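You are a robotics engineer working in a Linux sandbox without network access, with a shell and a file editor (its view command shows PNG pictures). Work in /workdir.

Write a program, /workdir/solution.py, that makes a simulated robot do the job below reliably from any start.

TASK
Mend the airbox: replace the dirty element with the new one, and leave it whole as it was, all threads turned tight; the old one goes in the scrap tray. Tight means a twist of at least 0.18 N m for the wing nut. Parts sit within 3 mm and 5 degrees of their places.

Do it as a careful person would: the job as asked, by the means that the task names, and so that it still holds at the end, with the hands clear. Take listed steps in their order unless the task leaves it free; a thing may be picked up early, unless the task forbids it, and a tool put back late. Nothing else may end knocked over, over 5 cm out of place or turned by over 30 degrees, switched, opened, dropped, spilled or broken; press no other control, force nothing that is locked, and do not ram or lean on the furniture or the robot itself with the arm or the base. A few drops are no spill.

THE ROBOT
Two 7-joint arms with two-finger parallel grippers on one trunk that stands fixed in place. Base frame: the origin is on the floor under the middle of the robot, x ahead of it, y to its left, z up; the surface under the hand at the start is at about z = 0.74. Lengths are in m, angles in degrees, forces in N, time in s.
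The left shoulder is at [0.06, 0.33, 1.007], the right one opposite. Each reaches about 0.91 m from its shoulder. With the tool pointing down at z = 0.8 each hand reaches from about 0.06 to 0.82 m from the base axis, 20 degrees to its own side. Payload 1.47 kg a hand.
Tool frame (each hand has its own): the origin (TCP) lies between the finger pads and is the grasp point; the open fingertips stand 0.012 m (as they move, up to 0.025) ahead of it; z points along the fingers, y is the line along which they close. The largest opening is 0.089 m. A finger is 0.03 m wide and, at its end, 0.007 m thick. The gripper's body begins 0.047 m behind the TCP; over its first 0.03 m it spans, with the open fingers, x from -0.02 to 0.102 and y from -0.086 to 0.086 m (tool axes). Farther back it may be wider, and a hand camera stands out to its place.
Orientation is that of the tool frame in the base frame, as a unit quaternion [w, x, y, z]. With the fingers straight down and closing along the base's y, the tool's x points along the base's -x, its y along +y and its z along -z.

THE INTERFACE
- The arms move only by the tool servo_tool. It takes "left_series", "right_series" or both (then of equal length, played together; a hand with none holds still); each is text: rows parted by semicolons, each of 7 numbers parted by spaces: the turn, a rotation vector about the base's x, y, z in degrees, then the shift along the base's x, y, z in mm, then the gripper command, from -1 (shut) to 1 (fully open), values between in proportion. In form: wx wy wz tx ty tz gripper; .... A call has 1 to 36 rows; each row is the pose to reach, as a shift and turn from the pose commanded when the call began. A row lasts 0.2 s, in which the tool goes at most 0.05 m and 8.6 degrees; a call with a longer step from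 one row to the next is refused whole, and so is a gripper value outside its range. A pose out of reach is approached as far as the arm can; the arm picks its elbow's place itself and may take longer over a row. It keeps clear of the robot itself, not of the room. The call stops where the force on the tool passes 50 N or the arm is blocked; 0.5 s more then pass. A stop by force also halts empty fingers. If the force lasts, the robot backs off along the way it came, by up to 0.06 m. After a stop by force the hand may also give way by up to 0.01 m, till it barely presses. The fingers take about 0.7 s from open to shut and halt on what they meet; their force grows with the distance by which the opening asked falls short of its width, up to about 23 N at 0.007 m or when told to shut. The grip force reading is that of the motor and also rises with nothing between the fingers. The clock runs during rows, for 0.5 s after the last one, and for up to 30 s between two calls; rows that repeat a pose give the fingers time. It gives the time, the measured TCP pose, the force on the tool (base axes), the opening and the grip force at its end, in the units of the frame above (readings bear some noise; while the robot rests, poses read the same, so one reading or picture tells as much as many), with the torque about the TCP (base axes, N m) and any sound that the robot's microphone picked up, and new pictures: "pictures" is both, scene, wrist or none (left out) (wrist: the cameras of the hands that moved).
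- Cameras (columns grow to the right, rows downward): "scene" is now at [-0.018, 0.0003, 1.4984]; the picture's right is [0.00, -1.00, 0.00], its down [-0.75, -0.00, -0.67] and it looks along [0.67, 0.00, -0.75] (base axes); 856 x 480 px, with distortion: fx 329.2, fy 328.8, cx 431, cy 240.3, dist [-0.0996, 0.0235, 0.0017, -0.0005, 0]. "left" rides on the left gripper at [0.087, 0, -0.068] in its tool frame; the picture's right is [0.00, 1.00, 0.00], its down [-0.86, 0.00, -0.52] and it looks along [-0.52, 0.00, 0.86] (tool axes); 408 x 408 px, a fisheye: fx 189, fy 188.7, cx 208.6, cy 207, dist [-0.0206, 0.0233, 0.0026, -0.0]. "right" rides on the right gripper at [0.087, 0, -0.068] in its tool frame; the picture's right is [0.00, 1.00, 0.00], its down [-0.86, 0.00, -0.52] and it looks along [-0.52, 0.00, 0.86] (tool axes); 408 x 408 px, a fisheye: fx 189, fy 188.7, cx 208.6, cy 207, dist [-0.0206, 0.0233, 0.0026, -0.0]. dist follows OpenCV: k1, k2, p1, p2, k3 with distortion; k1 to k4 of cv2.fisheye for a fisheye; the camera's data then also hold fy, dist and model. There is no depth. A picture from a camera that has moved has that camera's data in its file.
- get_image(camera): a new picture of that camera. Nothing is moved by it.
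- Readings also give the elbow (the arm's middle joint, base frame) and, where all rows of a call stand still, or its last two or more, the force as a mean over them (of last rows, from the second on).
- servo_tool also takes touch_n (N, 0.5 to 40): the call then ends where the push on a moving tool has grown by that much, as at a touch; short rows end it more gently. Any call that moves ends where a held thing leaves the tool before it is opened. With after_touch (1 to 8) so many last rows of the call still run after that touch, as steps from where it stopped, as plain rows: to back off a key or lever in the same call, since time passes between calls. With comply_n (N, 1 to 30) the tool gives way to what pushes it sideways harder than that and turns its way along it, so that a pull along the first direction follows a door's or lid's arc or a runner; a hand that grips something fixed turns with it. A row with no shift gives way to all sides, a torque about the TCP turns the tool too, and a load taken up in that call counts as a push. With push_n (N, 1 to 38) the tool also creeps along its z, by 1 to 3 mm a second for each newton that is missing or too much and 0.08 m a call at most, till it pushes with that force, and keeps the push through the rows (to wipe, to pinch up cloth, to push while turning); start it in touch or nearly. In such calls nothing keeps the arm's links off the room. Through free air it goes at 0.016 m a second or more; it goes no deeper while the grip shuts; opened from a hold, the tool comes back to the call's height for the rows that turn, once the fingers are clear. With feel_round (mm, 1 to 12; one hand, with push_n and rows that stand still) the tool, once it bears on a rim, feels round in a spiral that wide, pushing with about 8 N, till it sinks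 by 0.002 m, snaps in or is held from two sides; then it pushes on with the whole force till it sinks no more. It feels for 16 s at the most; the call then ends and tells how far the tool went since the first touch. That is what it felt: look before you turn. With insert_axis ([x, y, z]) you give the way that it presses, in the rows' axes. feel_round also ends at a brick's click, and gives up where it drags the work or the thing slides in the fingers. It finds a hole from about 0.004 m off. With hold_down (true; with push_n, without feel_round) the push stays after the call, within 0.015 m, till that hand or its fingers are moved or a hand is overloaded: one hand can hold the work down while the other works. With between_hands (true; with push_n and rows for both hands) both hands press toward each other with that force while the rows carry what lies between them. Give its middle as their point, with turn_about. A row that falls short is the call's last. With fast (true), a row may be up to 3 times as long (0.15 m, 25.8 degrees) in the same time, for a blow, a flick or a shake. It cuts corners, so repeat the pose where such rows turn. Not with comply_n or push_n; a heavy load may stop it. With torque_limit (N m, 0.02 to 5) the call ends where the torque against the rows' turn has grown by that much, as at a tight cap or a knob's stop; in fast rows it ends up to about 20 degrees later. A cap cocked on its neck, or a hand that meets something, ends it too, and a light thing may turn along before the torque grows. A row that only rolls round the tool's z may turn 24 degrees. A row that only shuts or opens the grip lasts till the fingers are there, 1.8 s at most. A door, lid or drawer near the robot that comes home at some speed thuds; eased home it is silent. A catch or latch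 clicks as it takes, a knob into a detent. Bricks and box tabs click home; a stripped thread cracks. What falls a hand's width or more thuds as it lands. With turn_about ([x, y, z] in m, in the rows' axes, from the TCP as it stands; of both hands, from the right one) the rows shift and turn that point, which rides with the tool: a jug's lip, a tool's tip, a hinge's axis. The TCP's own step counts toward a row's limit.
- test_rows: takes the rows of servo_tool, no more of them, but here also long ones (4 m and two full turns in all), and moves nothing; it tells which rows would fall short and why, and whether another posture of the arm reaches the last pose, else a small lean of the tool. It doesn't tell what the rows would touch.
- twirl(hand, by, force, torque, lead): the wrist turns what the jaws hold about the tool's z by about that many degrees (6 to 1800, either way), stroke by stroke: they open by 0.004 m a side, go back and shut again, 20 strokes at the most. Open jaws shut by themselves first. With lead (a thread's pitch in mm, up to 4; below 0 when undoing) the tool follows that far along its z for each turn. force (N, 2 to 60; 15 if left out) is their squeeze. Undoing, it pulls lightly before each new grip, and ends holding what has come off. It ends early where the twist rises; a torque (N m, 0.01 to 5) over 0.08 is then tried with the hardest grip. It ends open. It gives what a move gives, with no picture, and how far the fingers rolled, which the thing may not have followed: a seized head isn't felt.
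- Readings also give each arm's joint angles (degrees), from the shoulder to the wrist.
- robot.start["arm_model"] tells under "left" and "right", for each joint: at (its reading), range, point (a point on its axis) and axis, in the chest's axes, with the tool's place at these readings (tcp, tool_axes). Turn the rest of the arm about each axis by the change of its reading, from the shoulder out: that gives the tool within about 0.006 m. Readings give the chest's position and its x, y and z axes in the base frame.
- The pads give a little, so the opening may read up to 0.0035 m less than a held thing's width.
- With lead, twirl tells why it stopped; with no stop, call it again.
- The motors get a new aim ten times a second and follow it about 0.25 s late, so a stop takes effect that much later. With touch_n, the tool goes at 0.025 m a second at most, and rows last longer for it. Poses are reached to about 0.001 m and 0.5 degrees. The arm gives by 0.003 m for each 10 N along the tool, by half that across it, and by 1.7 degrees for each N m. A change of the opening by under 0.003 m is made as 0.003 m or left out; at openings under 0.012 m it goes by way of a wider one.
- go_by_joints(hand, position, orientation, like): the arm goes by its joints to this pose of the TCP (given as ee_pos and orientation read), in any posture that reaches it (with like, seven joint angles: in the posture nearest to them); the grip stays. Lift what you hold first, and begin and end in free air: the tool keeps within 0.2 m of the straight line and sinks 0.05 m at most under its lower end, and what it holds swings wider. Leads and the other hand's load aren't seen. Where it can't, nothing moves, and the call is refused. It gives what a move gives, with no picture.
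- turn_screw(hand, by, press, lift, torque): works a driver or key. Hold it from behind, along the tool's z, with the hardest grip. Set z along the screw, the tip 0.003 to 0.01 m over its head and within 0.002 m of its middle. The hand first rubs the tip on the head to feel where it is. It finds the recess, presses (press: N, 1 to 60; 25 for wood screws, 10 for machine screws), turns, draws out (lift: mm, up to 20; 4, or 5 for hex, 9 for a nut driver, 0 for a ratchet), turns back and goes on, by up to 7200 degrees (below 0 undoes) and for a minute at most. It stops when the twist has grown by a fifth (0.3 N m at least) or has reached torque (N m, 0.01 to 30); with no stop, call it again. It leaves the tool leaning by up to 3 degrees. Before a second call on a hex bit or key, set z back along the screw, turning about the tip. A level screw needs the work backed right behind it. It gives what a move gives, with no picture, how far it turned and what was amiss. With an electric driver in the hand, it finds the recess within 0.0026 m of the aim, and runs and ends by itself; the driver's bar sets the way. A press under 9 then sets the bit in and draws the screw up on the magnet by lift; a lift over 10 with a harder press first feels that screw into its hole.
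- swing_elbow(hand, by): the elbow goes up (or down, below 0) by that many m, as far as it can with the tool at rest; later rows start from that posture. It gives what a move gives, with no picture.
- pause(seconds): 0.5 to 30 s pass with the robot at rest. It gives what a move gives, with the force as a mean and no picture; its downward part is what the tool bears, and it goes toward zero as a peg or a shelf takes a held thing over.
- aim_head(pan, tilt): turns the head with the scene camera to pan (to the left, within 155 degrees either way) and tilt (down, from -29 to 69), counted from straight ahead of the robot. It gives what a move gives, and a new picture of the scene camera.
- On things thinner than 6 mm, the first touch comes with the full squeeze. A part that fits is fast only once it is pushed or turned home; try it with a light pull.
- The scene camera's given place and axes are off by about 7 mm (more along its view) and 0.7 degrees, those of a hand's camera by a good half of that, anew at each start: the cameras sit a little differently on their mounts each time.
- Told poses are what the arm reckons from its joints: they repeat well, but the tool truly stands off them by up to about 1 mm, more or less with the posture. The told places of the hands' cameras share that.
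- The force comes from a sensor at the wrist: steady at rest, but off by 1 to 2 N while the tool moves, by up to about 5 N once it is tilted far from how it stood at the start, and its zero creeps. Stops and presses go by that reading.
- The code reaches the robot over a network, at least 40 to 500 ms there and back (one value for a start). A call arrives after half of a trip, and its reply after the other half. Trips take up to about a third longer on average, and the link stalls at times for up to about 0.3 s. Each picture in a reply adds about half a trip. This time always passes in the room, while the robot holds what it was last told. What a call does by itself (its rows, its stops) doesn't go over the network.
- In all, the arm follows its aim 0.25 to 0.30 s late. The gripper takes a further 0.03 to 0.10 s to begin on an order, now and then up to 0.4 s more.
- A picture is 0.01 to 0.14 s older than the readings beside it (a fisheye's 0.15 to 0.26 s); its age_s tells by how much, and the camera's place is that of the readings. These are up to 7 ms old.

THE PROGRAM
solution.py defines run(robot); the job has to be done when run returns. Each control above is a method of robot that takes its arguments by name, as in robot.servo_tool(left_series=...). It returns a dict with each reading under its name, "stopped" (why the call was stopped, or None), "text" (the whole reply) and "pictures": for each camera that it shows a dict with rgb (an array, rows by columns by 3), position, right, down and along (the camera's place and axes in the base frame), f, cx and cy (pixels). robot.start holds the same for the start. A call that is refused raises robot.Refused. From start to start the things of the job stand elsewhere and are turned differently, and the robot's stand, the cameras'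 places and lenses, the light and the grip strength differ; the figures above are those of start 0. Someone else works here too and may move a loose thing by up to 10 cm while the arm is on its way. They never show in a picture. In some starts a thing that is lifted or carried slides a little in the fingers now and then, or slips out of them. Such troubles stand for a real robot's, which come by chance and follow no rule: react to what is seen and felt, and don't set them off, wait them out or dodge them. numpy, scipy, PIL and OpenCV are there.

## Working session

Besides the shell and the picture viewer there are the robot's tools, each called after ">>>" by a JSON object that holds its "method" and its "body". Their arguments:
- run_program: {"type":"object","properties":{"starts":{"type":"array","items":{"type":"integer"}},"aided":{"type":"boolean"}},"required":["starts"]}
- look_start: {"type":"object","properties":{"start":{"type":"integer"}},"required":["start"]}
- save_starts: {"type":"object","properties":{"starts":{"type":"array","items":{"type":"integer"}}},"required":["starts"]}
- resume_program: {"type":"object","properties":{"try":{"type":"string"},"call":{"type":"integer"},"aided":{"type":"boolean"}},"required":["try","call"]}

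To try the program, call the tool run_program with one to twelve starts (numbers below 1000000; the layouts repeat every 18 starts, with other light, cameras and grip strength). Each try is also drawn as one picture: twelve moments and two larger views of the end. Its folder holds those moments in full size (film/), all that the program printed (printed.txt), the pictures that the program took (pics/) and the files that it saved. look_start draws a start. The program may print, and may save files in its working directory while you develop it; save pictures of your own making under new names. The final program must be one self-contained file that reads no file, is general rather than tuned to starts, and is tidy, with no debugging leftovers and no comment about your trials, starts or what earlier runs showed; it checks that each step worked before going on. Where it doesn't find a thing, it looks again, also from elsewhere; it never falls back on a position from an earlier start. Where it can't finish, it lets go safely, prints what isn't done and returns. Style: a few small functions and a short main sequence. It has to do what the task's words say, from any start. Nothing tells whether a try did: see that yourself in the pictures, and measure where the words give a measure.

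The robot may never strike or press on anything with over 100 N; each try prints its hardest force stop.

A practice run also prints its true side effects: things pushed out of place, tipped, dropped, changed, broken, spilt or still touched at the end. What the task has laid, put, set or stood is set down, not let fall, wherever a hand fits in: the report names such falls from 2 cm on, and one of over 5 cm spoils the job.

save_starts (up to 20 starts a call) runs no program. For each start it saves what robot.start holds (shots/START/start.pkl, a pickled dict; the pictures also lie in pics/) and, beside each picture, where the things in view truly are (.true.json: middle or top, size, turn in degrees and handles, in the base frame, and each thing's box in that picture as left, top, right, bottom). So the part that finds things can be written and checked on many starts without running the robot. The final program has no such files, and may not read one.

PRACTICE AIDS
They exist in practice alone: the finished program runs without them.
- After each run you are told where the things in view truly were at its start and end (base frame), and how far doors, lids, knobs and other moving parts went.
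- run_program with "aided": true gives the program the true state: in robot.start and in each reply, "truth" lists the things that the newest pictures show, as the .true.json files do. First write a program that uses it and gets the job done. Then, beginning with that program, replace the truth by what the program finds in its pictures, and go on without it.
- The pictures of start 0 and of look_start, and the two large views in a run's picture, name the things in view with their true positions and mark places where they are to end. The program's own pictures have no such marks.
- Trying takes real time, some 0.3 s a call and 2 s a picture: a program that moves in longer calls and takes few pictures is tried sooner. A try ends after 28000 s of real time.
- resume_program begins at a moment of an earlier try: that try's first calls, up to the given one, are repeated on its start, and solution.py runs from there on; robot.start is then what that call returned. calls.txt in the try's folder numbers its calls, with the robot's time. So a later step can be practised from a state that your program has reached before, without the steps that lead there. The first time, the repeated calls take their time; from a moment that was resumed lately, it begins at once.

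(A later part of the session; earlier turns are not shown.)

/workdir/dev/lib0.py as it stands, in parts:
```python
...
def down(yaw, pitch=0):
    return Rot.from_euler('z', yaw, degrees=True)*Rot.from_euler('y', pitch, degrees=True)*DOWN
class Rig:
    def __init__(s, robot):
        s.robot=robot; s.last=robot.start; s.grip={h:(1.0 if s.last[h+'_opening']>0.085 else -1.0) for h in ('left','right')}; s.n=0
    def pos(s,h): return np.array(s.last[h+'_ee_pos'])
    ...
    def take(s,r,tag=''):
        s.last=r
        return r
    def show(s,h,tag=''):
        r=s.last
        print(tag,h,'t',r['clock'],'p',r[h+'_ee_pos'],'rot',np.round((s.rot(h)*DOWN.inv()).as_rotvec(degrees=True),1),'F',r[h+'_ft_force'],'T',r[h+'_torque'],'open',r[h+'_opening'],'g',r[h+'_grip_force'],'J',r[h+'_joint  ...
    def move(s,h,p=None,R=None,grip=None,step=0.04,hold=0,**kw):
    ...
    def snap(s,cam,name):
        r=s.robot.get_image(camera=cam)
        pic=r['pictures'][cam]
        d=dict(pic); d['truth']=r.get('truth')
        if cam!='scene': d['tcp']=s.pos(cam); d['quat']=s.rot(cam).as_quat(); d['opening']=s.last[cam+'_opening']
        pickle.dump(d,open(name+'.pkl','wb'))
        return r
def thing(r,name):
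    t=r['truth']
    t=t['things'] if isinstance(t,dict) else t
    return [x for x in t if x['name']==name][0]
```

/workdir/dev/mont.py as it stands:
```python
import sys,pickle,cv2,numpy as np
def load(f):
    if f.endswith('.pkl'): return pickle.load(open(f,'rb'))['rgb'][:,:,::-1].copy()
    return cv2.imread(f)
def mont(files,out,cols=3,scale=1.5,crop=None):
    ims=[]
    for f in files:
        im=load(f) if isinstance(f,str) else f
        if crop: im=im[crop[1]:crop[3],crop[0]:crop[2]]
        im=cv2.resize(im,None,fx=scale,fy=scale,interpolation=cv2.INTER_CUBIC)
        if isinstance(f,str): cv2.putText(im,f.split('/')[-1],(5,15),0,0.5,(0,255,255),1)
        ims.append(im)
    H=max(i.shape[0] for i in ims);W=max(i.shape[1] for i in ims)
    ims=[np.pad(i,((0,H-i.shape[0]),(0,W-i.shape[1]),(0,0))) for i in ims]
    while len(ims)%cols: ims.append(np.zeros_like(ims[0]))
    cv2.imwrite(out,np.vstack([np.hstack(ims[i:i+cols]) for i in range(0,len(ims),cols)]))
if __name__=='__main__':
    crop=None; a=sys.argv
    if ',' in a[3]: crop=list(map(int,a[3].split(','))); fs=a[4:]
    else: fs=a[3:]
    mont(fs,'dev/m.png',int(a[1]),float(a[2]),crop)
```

View /workdir/dev/m.png

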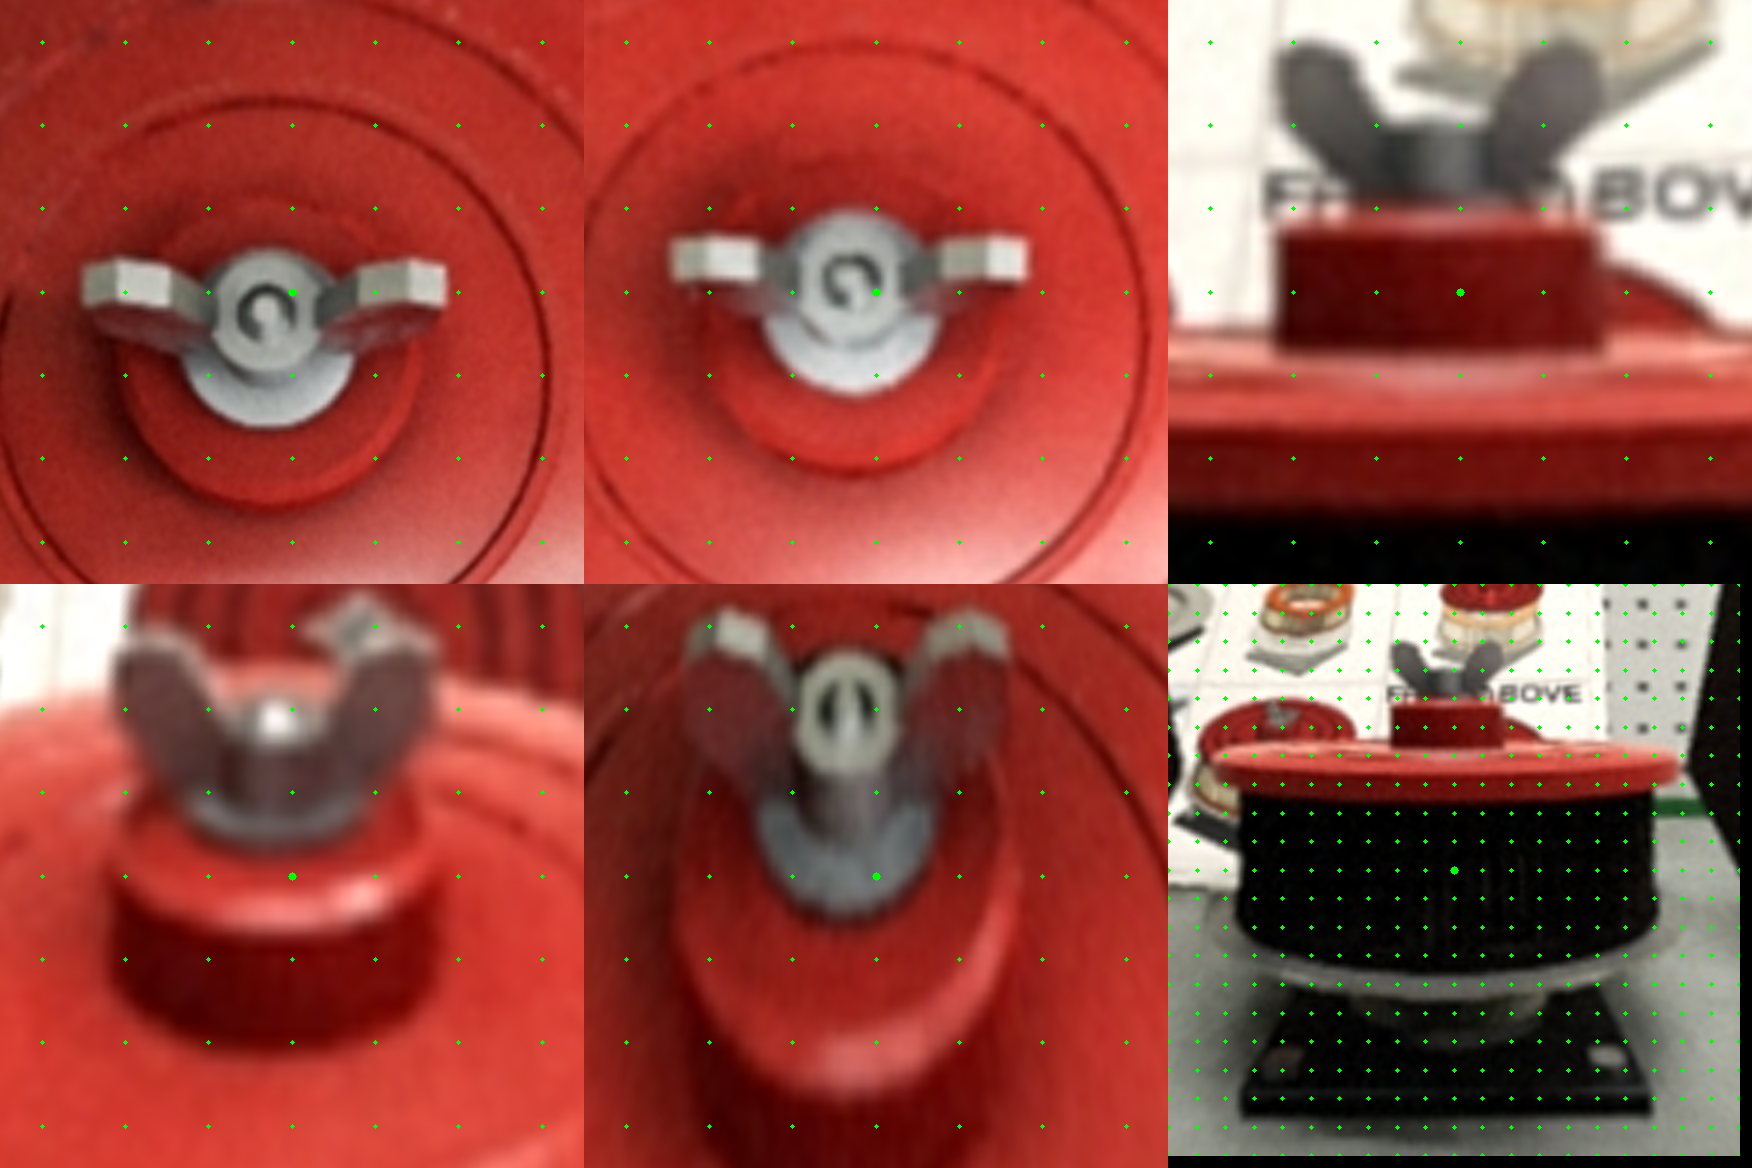

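```bash
cd /workdir; cat > dev/t2.py <<'E'
def run(robot):
    g=Rig(robot)
    c=np.array(thing(robot.start,'airbox lid')['centre'])
    g.move('right',[0.35,-0.40,1.05],down(0))
    g.move('left',[0.42,0.15,0.80],down(0)); g.show('left')
    for op in (1,0.5,0.2,0,-0.3,-0.6,-1):
        g.move('left',[0.42,0.15,0.775],down(0),grip=op,hold=4); g.show('left','pre')
        g.snap('left','f%d'%(op*10))
        g.move('left',[0.42,0.15,0.745],down(0),step=0.002,touch_n=3); g.show('left','touch')
        g.move('left',[0.42,0.15,0.775],down(0))
    g.move('left',[0.42,0.15,0.92],down(0),grip=0.3)
    g.move('left',[c[0],c[1],0.92],down(0))
    g.move('left',[c[0],c[1],0.877],down(0),hold=2); g.show('left'); g.snap('left','n0')
    g.move('left',grip=-1,hold=2); g.show('left','grip'); g.snap('left','n1')
    r=g.take(robot.twirl(hand='left',by=-360,lead=-1.0,force=20)); print(r['text']); print(thing(r,'wing nut')); g.show('left'); r=g.snap('left','n2'); print(thing(r,'wing nut'))
    r=g.take(robot.twirl(hand='left',by=-1800,lead=-1.0,force=20)); print(r['text']); g.show('left'); r=g.snap('left','n3'); print(thing(r,'wing nut'))
E
cat dev/lib0.py dev/t2.py > solution.py
```

```text
(no output)
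```

>>> {"method": "run_program", "body": {"starts": [4], "aided": true}}

```text
start 4: the program ran to its end; ended at 156 s after 40 calls; force stops 0; side effects: none; picture: runs/003_start4/film.png
truly, at the start (base frame, m): new element middle [0.512, 0.423, 0.764], turned -97.0 degrees; airbox lid middle [0.575, 0.05, 0.839], turned -90.0 degrees; wing nut middle [0.575, 0.05, 0.861], turned -90.0 degrees; dirty element middle [0.575, 0.05, 0.808], turned -90.0 degrees; scrap tray top [0.595, -0.21, 0.744], turned -90.0 degrees; scrap tray middle [0.595, -0.21, 0.755], turned -90.0 degrees
truly, at the end (base frame, m): new element middle [0.512, 0.423, 0.764], turned -97.0 degrees; airbox lid middle [0.575, 0.05, 0.839], turned -90.0 degrees; wing nut middle [0.575, 0.05, 0.865], turned 68.0 degrees; dirty element middle [0.575, 0.05, 0.808], turned -90.0 degrees; scrap tray top [0.595, -0.21, 0.744], turned -90.0 degrees; leaflet middle [0.831, 0.155, 0.873], turned -100.0 degrees; scrap tray middle [0.595, -0.21, 0.755], turned -90.0 degrees
.4, -35.3, 95.6, 20.6, 59.2, -164.4] stop None
clock: 88.3
left_ee_pos: [0.5753, 0.0503, 0.8779]
left_orientation: [0.001, 1.0, -0.005, 0.0]
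left_ft_force: [0.0, 0.7, 0.1]
left_mean force: [-0.12, 0.64, 0.05]
left_torque: [-0.11, 0.01, 0.0]
left_opening: 0.0557
left_grip_force: 0.0
left_joint angles: [63.2, 34.6, -43.4, 94.5, 26.4, 61.6, 11.4]
left_elbow: [0.1809, 0.1699, 1.2272]
right_ee_pos: [0.3496, -0.4, 1.0499]
right_orientation: [0.0, 0.001, 1.0, 0.001]
right_ft_force: [-0.1, 0.1, 0.0]
right_mean force: [-0.01, -0.04, -0.04]
right_torque: [-0.01, -0.03, 0.0]
right_opening: 0.089
right_grip_force: 0.3
right_joint angles: [39.7, -47.8, -35.8, 133.5, -25.6, 88.6, -165.3]
right_elbow: [-0.0652, -0.4739, 1.2349]
chest position: [-0.0, -0.0001, 1.007]
chest axes: [[1.0, 0.0, 0.0], [0.0, 1.0, 0.0], [0.0, 0.0, 1.0]]
head pan, tilt: [5.4, 51.5]
fingers rolled: -360.0
strokes: 4
{'name': 'wing nut', 'centre': [0.575, 0.05, 0.862], 'size': [0.038, 0.022, 0.021], 'yaw': -92.0, 'tilt': 0, 'foot_top_z': [0.852, 0.873]}
 left t 88.3 p [0.5753, 0.0503, 0.8779] rot [ -0.    0.2 179.4] F [0.0, 0.7, 0.1] T [-0.11, 0.01, 0.0] open 0.0557 g 0.0 J [63.2, 34.6, -43.4, 94.5, 26.4, 61.6, 11.4] stop None
{'name': 'wing nut', 'centre': [0.575, 0.05, 0.862], 'size': [0.038, 0.022, 0.021], 'yaw': -92.0, 'tilt': 0, 'foot_top_z': [0.852, 0.873]}
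clock: 155.7
left_ee_pos: [0.5754, 0.0499, 0.882]
left_orientation: [0.005, 0.18, 0.984, 0.005]
left_ft_force: [0.0, 0.6, -0.4]
left_mean force: [0.06, 0.53, -0.44]
left_torque: [-0.08, 0.01, 0.0]
left_opening: 0.0557
left_grip_force: 0.1
left_joint angles: [59.0, 31.8, -37.1, 95.0, 20.7, 60.0, 174.9]
left_elbow: [0.1851, 0.184, 1.234]
right_ee_pos: [0.3496, -0.4, 1.0499]
right_orientation: [0.0, 0.001, 1.0, 0.001]
right_ft_force: [0.0, 0.0, -0.3]
right_mean force: [0.07, -0.08, -0.06]
right_torque: [-0.01, 0.0, 0.0]
right_opening: 0.089
right_grip_force: 0.0
right_joint angles: [39.7, -47.8, -35.7, 133.5, -25.6, 88.6, -165.3]
right_elbow: [-0.0652, -0.4739, 1.2349]
chest position: [-0.0, -0.0001, 1.007]
chest axes: [[1.0, 0.0, 0.0], [0.0, 1.0, 0.0], [0.0, 0.0, 1.0]]
head pan, tilt: [5.4, 51.5]
fingers rolled: -880.0
strokes: 6
 left t 155.7 p [0.5754, 0.0499, 0.882] rot [  0.6  -0.6 -20.7] F [0.0, 0.6, -0.4] T [-0.08, 0.01, 0.0] open 0.0557 g 0.1 J [59.0, 31.8, -37.1, 95.0, 20.7, 60.0, 174.9] stop None
{'name': 'wing nut', 'centre': [0.575, 0.05, 0.865], 'size': [0.038, 0.022, 0.021], 'yaw': 68.0, 'tilt': 0, 'foot_top_z': [0.854, 0.875]}
```

```bash
cd /workdir; head -18 runs/003_start4/printed.txt | cut -c1-150; tail -12 runs/003_start4/calls.txt; python3 dev/mont.py 4 2 100,140,320,380 runs/003_start4/n?.pkl runs/003_start4/f{10,0,-6,-10}.pkl
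```

```text
 left t 5.0 p [0.4198, 0.1502, 0.8005] rot [0.1 0.  0. ] F [-0.2, 0.3, 0.0] T [-0.04, -0.03, 0.01] open 0.089 g 0.1 J [84.1, 9.0, -56.4, 142.4, 13.4, 
pre left t 6.8 p [0.4196, 0.1498, 0.7743] rot [ 0.1 -0.1 -0.1] F [0.0, 0.3, -0.1] T [-0.05, 0.0, 0.0] open 0.089 g 0.1 J [79.0, 14.7, -50.0, 142.4, 22
touch left t 10.8 p [0.4202, 0.1493, 0.7525] rot [-0.1  0.   0.1] F [-0.2, 0.4, 1.1] T [-0.07, 0.03, 0.02] open 0.089 g 0.1 J [65.3, 16.6, -35.8, 142.
pre left t 13.7 p [0.4203, 0.1495, 0.7748] rot [0.2 0.  0. ] F [0.0, 0.4, 0.1] T [-0.07, 0.01, 0.0] open 0.0669 g 0.1 J [68.0, 12.2, -39.6, 142.5, 15.
touch left t 17.0 p [0.4196, 0.1497, 0.7594] rot [0.2 0.  0. ] F [0.3, 0.8, 0.7] T [-0.08, 0.03, 0.01] open 0.0669 g 0.0 J [65.7, 15.0, -36.7, 142.5, 
pre left t 19.9 p [0.4201, 0.1501, 0.7751] rot [ 0.3 -0.2  0.1] F [-0.1, 0.3, 0.0] T [-0.04, -0.01, 0.0] open 0.0528 g 0.0 J [67.2, 11.8, -38.9, 142.7
touch left t 22.9 p [0.4202, 0.1501, 0.7625] rot [ 0.2 -0.1  0.1] F [-0.1, 0.8, 0.5] T [-0.1, -0.01, 0.0] open 0.0528 g 0.0 J [65.4, 14.2, -36.5, 142.
pre left t 25.9 p [0.4199, 0.1498, 0.7755] rot [ 0.2  0.3 -0.5] F [-0.1, 0.2, -0.4] T [-0.03, -0.01, 0.01] open 0.0442 g 0.0 J [66.2, 11.7, -38.0, 142
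touch left t 28.7 p [0.42, 0.1502, 0.7636] rot [ 0.   0.2 -0.2] F [-0.1, 0.5, -0.3] T [-0.07, -0.03, 0.0] open 0.0442 g 0.0 J [64.5, 13.9, -35.9, 142.
pre left t 31.6 p [0.4192, 0.1506, 0.7746] rot [-0.1 -0.1  0.1] F [0.1, 0.4, -0.1] T [-0.06, 0.01, 0.0] open 0.0307 g 0.1 J [65.6, 11.4, -37.4, 143.1,
touch left t 34.4 p [0.4202, 0.1498, 0.7646] rot [-0.1 -0.1  0.1] F [0.0, 0.4, 0.6] T [-0.06, -0.02, 0.02] open 0.0307 g 0.0 J [64.2, 13.5, -35.6, 142
pre left t 37.3 p [0.42, 0.1505, 0.7751] rot [-0.1 -0.1 -0.5] F [0.2, 0.6, -0.3] T [-0.1, 0.04, -0.01] open 0.0179 g 0.0 J [64.9, 11.3, -36.9, 142.9, 
touch left t 40.0 p [0.4204, 0.1497, 0.7653] rot [-0.1 -0.1  0. ] F [-0.4, 0.4, -0.1] T [-0.06, -0.07, -0.01] open 0.0179 g 0.0 J [63.7, 13.4, -35.2, 
pre left t 43.0 p [0.4207, 0.1494, 0.7753] rot [-0.1 -0.1  0. ] F [-0.1, 0.4, -0.2] T [-0.06, -0.01, 0.0] open 0.0 g 22.5 J [64.5, 11.4, -36.4, 142.7,
touch left t 45.9 p [0.42, 0.1495, 0.7644] rot [0.3 0.5 0. ] F [-0.3, 0.6, -0.3] T [-0.09, -0.04, 0.0] open 0.0 g 22.8 J [63.2, 13.7, -34.6, 142.2, 16
 left t 52.2 p [0.574, 0.0497, 0.8769] rot [-0.2 -0.3  0. ] F [-0.2, 0.5, 0.0] T [-0.07, -0.04, 0.01] open 0.0579 g 0.1 J [57.4, 31.5, -35.2, 95.6, 20
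grip left t 54.5 p [0.5745, 0.0503, 0.8769] rot [-0.2 -0.3  0. ] F [0.3, 1.7, -0.3] T [0.0, 0.03, -0.02] open 0.0378 g 28.3 J [57.4, 31.4, -35.3, 95.6
clock: 88.3
29 45.9 s servo_tool
30 47.0 s servo_tool
31 48.7 s servo_tool
32 50.6 s servo_tool
33 52.2 s servo_tool
34 52.7 s get_image
35 54.5 s servo_tool
36 54.9 s get_image
37 88.3 s twirl
38 88.7 s get_image
39 155.7 s twirl
40 155.9 s get_image
```

View /workdir/dev/m.png

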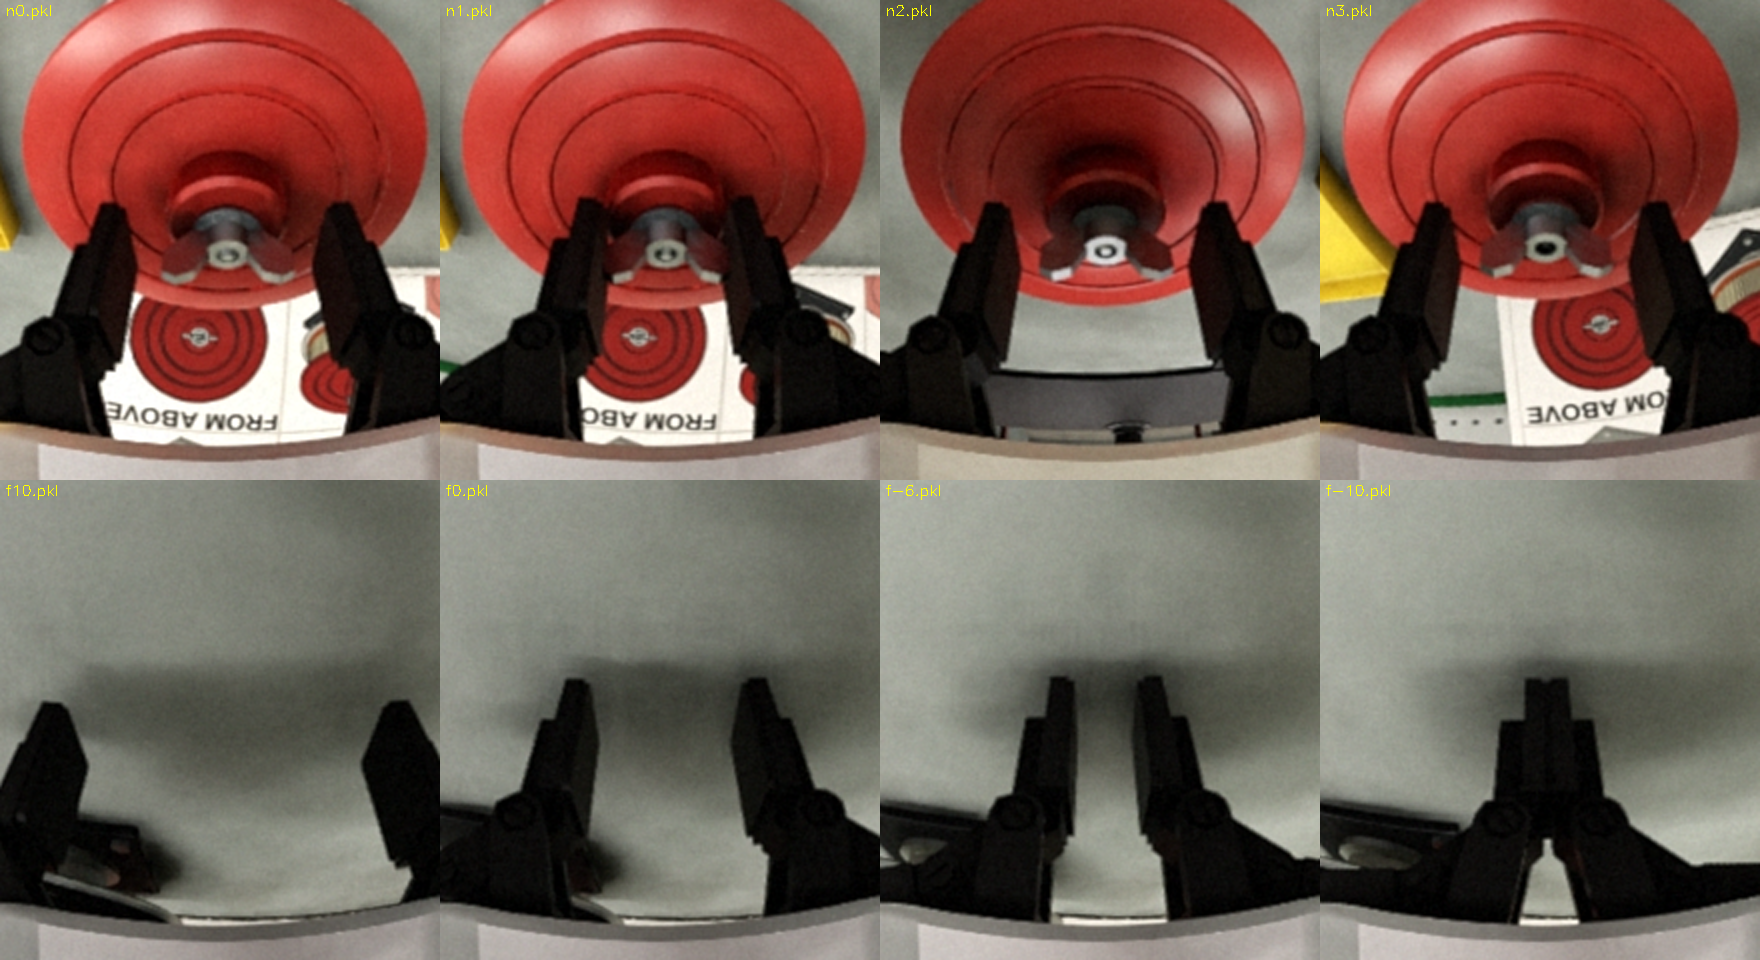

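```bash
cd /workdir; cat > dev/t3.py <<'E'
def extra(r): return {k:v for k,v in r.items() if not k.startswith(('left_','right_','chest','head','text','truth','pictures'))}
def run(robot):
    g=Rig(robot)
    for i in range(5):
        r=g.take(robot.twirl(hand='left',by=-1800,lead=-1.0,force=20)); print(extra(r)); g.show('left'); q=g.snap('left','n%d'%i); print(thing(q,'wing nut'))
        if r['left_opening']<0.042: break
    print(r['text'][-400:])
    g.move('left',g.pos('left')+[0,0,0.03],grip=-1); g.show('left');q=g.snap('left','n9'); print(thing(q,'wing nut'))
E
sed -i 's/s.robot=robot; s.last=robot.start;/s.robot=robot; s.last=robot.start if "left_opening" in robot.start else robot.pause(seconds=0.5);/' dev/lib0.py
cat dev/lib0.py dev/t3.py > solution.py
```

```text
(no output)
```

>>> {"method": "resume_program", "body": {"try": "003_start4", "call": 39, "aided": true}}

```text
start 4: the program ran to its end; ended at 252 s after 6 calls; force stops 0; side effects: cleaner nut is still touched; picture: runs/004_start4/film.png
truly, at the start (base frame, m): new element middle [0.512, 0.423, 0.764], turned -97.0 degrees; airbox lid middle [0.575, 0.05, 0.839], turned -90.0 degrees; wing nut middle [0.575, 0.05, 0.861], turned -90.0 degrees; dirty element middle [0.575, 0.05, 0.808], turned -90.0 degrees; scrap tray top [0.595, -0.21, 0.744], turned -90.0 degrees; scrap tray middle [0.595, -0.21, 0.755], turned -90.0 degrees
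truly, at the end (base frame, m): new element middle [0.512, 0.423, 0.764], turned -97.0 degrees; airbox lid middle [0.575, 0.05, 0.839], turned -90.0 degrees; wing nut middle [0.575, 0.05, 0.903], turned 68.0 degrees; dirty element middle [0.575, 0.05, 0.808], turned -90.0 degrees; scrap tray top [0.595, -0.21, 0.744], turned -90.0 degrees; leaflet middle [0.831, 0.155, 0.873], turned -100.0 degrees; scrap tray middle [0.595, -0.21, 0.755], turned -90.0 degrees
{'stopped': None, 'clock': 231.3, 'fingers rolled': -900.0, 'strokes': 6}
 left t 231.3 p [0.5761, 0.0502, 0.8853] rot [ -0.2  -0.1 -20.7] F [0.1, 0.5, -0.2] T [-0.07, 0.03, -0.01] open 0.0557 g 0.0 J [56.2, 30.8, -34.2, 94.5, 19.5, 60.4, 175.3] stop None
{'name': 'wing nut', 'centre': [0.575, 0.05, 0.867], 'size': [0.038, 0.022, 0.021], 'yaw': -112.0, 'tilt': 0, 'foot_top_z': [0.857, 0.878]}
{'stopped': 'it has come off its thread and is still held', 'clock': 249.5, 'fingers rolled': -180.0, 'strokes': 2}
 left t 249.5 p [0.5762, 0.0502, 0.8913] rot [ -0.2   0.  -20.8] F [0.3, 0.8, -0.6] T [-0.12, 0.06, 0.0] open 0.0381 g 28.2 J [56.5, 30.8, -34.8, 93.7, 19.6, 61.6, 175.3] stop it has come off its thread and is still held
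{'name': 'wing nut', 'centre': [0.575, 0.05, 0.873], 'size': [0.038, 0.022, 0.021], 'yaw': 68.0, 'tilt': 1, 'foot_top_z': [0.862, 0.884]}
right_torque: [0.01, 0.02, 0.0]
right_opening: 0.089
right_grip_force: 0.0
right_joint angles: [39.7, -47.8, -35.7, 133.5, -25.6, 88.5, -165.3]
right_elbow: [-0.065, -0.474, 1.2352]
chest position: [-0.0, -0.0001, 1.007]
chest axes: [[1.0, 0.0, 0.0], [0.0, 1.0, 0.0], [0.0, 0.0, 1.0]]
head pan, tilt: [5.4, 51.5]
fingers rolled: -180.0
strokes: 2
stopped: it has come off its thread and is still held
 left t 251.0 p [0.5761, 0.0495, 0.9207] rot [ -0.2   0.1 -20.8] F [0.1, 0.9, -0.8] T [-0.14, 0.02, 0.01] open 0.0381 g 27.9 J [58.8, 29.8, -38.2, 91.1, 19.9, 66.0, 175.3] stop None
{'name': 'wing nut', 'centre': [0.575, 0.05, 0.903], 'size': [0.038, 0.022, 0.021], 'yaw': 68.0, 'tilt': 1, 'foot_top_z': [0.892, 0.914]}
```

```bash
cd /workdir; cat > dev/t4.py <<'E'
def th(g,cam,name,*things):
    q=g.snap(cam,name)
    for t in things:
        try: print('   ',thing(q,t))
        except IndexError: print('   no',t)
def run(robot):
    g=Rig(robot); c=np.array([.575,.05]); h='left'
    g.move(h,R=down(-21-120)); g.move(h,R=down(-21-240)); g.move(h,[*c,0.92],R=down(0)); g.show(h); th(g,h,'b0','wing nut')
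    g.move(h,[0.40,-0.05,0.92],down(0)); g.move(h,[0.40,-0.05,0.785],down(0)); th(g,h,'b1','wing nut')
    g.move(h,[0.40,-0.05,0.755],down(0),step=0.002,touch_n=3); g.show(h,'nut down')
    g.move(h,grip=0.4,hold=2); g.move(h,[0.40,-0.05,0.80],down(0)); th(g,h,'b2','wing nut')
    g.move(h,[0.40,-0.05,0.93],down(0)); g.move(h,[c[0]+0.05,c[1],0.93],down(0)); th(g,h,'b3')
    g.move(h,[*c,0.90],down(0)); g.move(h,[*c,0.862],down(0),hold=2); g.show(h); th(g,h,'b4')
    g.move(h,grip=-1,hold=2); g.show(h,'lid grip')
    g.move(h,[*c,0.92],down(0),step=0.01,hold=3); g.show(h,'lid up'); th(g,h,'b5','airbox lid')
    g.move('right',[0.50,-0.15,0.86],down(70,-20)); g.show('right'); th(g,'right','b6')
    g.move('right',[0.35,-0.40,1.05],down(0));
    g.move(h,[0.36,0.15,0.92],down(0)); g.move(h,[0.36,0.15,0.795],down(0));
    g.move(h,[0.36,0.15,0.755],down(0),step=0.002,touch_n=3); g.show(h,'lid down');  th(g,h,'b7','airbox lid')
    g.move(h,grip=0.4,hold=2); g.move(h,[0.36,0.15,0.93],down(0)); th(g,h,'b8','airbox lid')
    g.move(h,[c[0]+0.05,c[1],0.93],down(0)); th(g,h,'c0')
    g.move(h,[c[0]-0.05,c[1],0.93],down(0)); th(g,h,'c1')
    g.move(h,[0.4,0.4,1.0],down(0))
    h='right'
    g.move(h,[c[0],c[1]-0.06,0.95],down(0),grip=0.1); g.move(h,[c[0],c[1]-0.06,0.826],down(0),hold=2); th(g,h,'c2')
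    g.move(h,grip=-1,hold=2); g.show(h,'elem grip'); th(g,h,'c3','dirty element')
    g.move(h,[c[0],c[1]-0.06,0.93],down(0),step=0.01,hold=3); g.show(h,'elem up'); th(g,h,'c4','dirty element')
    g.move(h,[0.595,-0.21-0.06,0.93],down(0)); g.move(h,[0.595,-0.21-0.06,0.80],down(0)); th(g,h,'c5','dirty element')
    g.move(h,[0.595,-0.21-0.06,0.77],down(0),step=0.002,touch_n=3); g.show(h,'elem down')
    g.move(h,grip=0.0,hold=2); g.move(h,[0.595,-0.27,0.93],down(0)); th(g,h,'c6','dirty element')
    g.move(h,[0.35,-0.40,1.05],down(0));
    h='left'
    g.move(h,[c[0]+0.05,c[1],0.93],down(0),grip=1); th(g,h,'d0')
    g.move(h,[c[0]-0.02,c[1],0.90],down(0)); th(g,h,'d1')
    g.move(h,[c[0]-0.06,c[1],0.87],down(0)); th(g,h,'d2')
    g.move(h,[c[0]-0.11,c[1],0.83],down(0)); th(g,h,'d3')
    g.move(h,[c[0]-0.11,c[1],0.93],down(0)); 
    g.move(h,[0.55,0.423,0.88],down(0)); th(g,h,'d4','new element')
    g.snap('scene','s')
E
cat dev/lib0.py dev/t4.py > solution.py
```

```text
(no output)
```

>>> {"method": "resume_program", "body": {"try": "004_start4", "call": 44, "aided": true}}

```text
start 4: the program ran to its end; ended at 357 s after 62 calls; force stops 0; side effects: none; picture: runs/005_start4/film.png
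truly, at the start (base frame, m): new element middle [0.512, 0.423, 0.764], turned -97.0 degrees; airbox lid middle [0.575, 0.05, 0.839], turned -90.0 degrees; wing nut middle [0.575, 0.05, 0.861], turned -90.0 degrees; dirty element middle [0.575, 0.05, 0.808], turned -90.0 degrees; scrap tray top [0.595, -0.21, 0.744], turned -90.0 degrees; scrap tray middle [0.595, -0.21, 0.755], turned -90.0 degrees
truly, at the end (base frame, m): new element middle [0.512, 0.423, 0.764], turned -97.0 degrees; airbox lid middle [0.361, 0.15, 0.752], turned -90.0 degrees; wing nut middle [0.399, -0.05, 0.75], turned 88.0 degrees; dirty element middle [0.594, -0.211, 0.768], turned -93.0 degrees; scrap tray top [0.595, -0.21, 0.744], turned -90.0 degrees; leaflet middle [0.831, 0.155, 0.873], turned -100.0 degrees; scrap tray middle [0.595, -0.21, 0.755], turned -90.0 degrees
n 0.04 g 28.1 J [15.3, 25.5, 16.3, 91.9, -7.9, 63.8, -146.6] stop None
    {'name': 'airbox lid', 'centre': [0.575, 0.05, 0.897], 'size': [0.152, 0.152, 0.024], 'yaw': -91.0, 'tilt': 1, 'foot_top_z': [0.884, 0.91]}
 right t 289.8 p [0.4828, -0.1808, 0.8825] rot [ 10.9 -15.2  61.1] F [0.2, -0.8, 1.0] T [0.04, 0.05, 0.03] open 0.089 g 0.0 J [114.5, -102.9, -71.0, 133.1, -86.6, 94.7, -175.5] stop None
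lid down left t 301.4 p [0.3605, 0.1504, 0.7753] rot [-0.1  0.   0. ] F [0.0, 0.6, -2.5] T [-0.09, 0.0, 0.01] open 0.04 g 27.6 J [12.3, 1.1, 18.4, 153.7, -0.7, 25.2, -148.6] stop stopped in row 12 (left hand): the force on the tool changed by as much as was asked; the commanded pose now lies on the row's line, as far along as the tool got
    {'name': 'airbox lid', 'centre': [0.361, 0.15, 0.752], 'size': [0.152, 0.152, 0.024], 'yaw': -90.0, 'tilt': 0, 'foot_top_z': [0.74, 0.765]}
    {'name': 'airbox lid', 'centre': [0.361, 0.15, 0.752], 'size': [0.152, 0.152, 0.024], 'yaw': -90.0, 'tilt': 0, 'foot_top_z': [0.74, 0.764]}
elem grip right t 322.1 p [0.5762, -0.0099, 0.8262] rot [ 0.2 -0.1  0.1] F [0.2, 0.0, 0.4] T [-0.01, 0.03, 0.0] open 0.0221 g 28.4 J [162.4, -70.3, -100.1, 87.3, -69.6, 81.2, -113.7] stop None
    {'name': 'dirty element', 'centre': [0.576, 0.049, 0.808], 'size': [0.14, 0.14, 0.048], 'yaw': -91.0, 'tilt': 0, 'foot_top_z': [0.784, 0.832]}
elem up right t 326.2 p [0.5746, -0.0094, 0.9301] rot [ 0.1 -0.1  0. ] F [-0.1, -0.2, -0.8] T [-0.03, -0.02, 0.01] open 0.0221 g 28.3 J [163.6, -63.8, -93.0, 80.7, -63.7, 91.3, -116.2] stop None
    {'name': 'dirty element', 'centre': [0.575, 0.05, 0.912], 'size': [0.14, 0.14, 0.048], 'yaw': -91.0, 'tilt': 0, 'foot_top_z': [0.888, 0.936]}
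    {'name': 'dirty element', 'centre': [0.594, -0.212, 0.78], 'size': [0.14, 0.14, 0.048], 'yaw': -93.0, 'tilt': 0, 'foot_top_z': [0.755, 0.804]}
elem down right t 333.7 p [0.5952, -0.2702, 0.7876] rot [0.1 0.  0.1] F [-0.2, -0.1, 0.7] T [0.0, -0.08, 0.03] open 0.0218 g 27.6 J [124.7, -74.1, -97.0, 106.3, -76.4, 79.1, -131.4] stop stopped in row 9 (right hand): the force on the tool changed by as much as was asked; the commanded pose now lies on the row's line, as far along as the tool got
    {'name': 'dirty element', 'centre': [0.594, -0.211, 0.768], 'size': [0.14, 0.14, 0.048], 'yaw': -93.0, 'tilt': 0, 'foot_top_z': [0.744, 0.792]}
    {'name': 'new element', 'centre': [0.512, 0.423, 0.764], 'size': [0.14, 0.14, 0.048], 'yaw': -97.0, 'tilt': 0, 'foot_top_z': [0.74, 0.788]}
```

```bash
cd /workdir; head -14 runs/005_start4/printed.txt | cut -c1-170; python3 dev/mont.py 5 0.9 runs/005_start4/[bcd]?.pkl
```

```text
 left t 262.6 p [0.5751, 0.05, 0.9201] rot [0.2 0.1 0.2] F [-0.1, 0.4, -0.9] T [-0.07, -0.01, 0.01] open 0.0381 g 28.3 J [14.9, 25.6, 16.7, 91.8, -8.1, 64.0, -146.2] stop
    {'name': 'wing nut', 'centre': [0.574, 0.05, 0.902], 'size': [0.038, 0.022, 0.021], 'yaw': 89.0, 'tilt': 0, 'foot_top_z': [0.891, 0.912]}
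    {'name': 'wing nut', 'centre': [0.399, -0.05, 0.766], 'size': [0.038, 0.022, 0.021], 'yaw': 88.0, 'tilt': 0, 'foot_top_z': [0.756, 0.777]}
nut down left t 270.5 p [0.4, -0.0504, 0.7687] rot [ 0.  -0.1 -0.1] F [-0.1, 0.6, -0.2] T [-0.07, 0.0, 0.01] open 0.0381 g 27.6 J [30.1, 26.6, 18.5, 119.0, -14.0, 36.3, -
    {'name': 'wing nut', 'centre': [0.399, -0.05, 0.75], 'size': [0.038, 0.022, 0.021], 'yaw': 88.0, 'tilt': 0, 'foot_top_z': [0.74, 0.761]}
 left t 280.9 p [0.5745, 0.0494, 0.8616] rot [-0.3  0.   0.5] F [0.4, 0.1, -0.7] T [-0.03, 0.05, 0.01] open 0.0624 g 0.0 J [15.7, 28.9, 15.2, 96.8, -8.6, 55.3, -145.5] st
lid grip left t 283.2 p [0.5746, 0.0496, 0.8619] rot [-0.3  0.   0.3] F [-0.4, 0.6, 0.2] T [0.02, 0.08, 0.03] open 0.04 g 27.5 J [15.7, 28.9, 15.3, 96.8, -8.6, 55.3, -145
lid up left t 285.9 p [0.575, 0.0494, 0.9197] rot [ 0.2  0.  -0.3] F [0.3, 0.7, -2.9] T [-0.11, 0.05, 0.01] open 0.04 g 28.1 J [15.3, 25.5, 16.3, 91.9, -7.9, 63.8, -146.6
    {'name': 'airbox lid', 'centre': [0.575, 0.05, 0.897], 'size': [0.152, 0.152, 0.024], 'yaw': -91.0, 'tilt': 1, 'foot_top_z': [0.884, 0.91]}
 right t 289.8 p [0.4828, -0.1808, 0.8825] rot [ 10.9 -15.2  61.1] F [0.2, -0.8, 1.0] T [0.04, 0.05, 0.03] open 0.089 g 0.0 J [114.5, -102.9, -71.0, 133.1, -86.6, 94.7, -
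lid down left t 301.4 p [0.3605, 0.1504, 0.7753] rot [-0.1  0.   0. ] F [0.0, 0.6, -2.5] T [-0.09, 0.0, 0.01] open 0.04 g 27.6 J [12.3, 1.1, 18.4, 153.7, -0.7, 25.2, -148
    {'name': 'airbox lid', 'centre': [0.361, 0.15, 0.752], 'size': [0.152, 0.152, 0.024], 'yaw': -90.0, 'tilt': 0, 'foot_top_z': [0.74, 0.765]}
    {'name': 'airbox lid', 'centre': [0.361, 0.15, 0.752], 'size': [0.152, 0.152, 0.024], 'yaw': -90.0, 'tilt': 0, 'foot_top_z': [0.74, 0.764]}
elem grip right t 322.1 p [0.5762, -0.0099, 0.8262] rot [ 0.2 -0.1  0.1] F [0.2, 0.0, 0.4] T [-0.01, 0.03, 0.0] open 0.0221 g 28.4 J [162.4, -70.3, -100.1, 87.3, -69.6, 8
```

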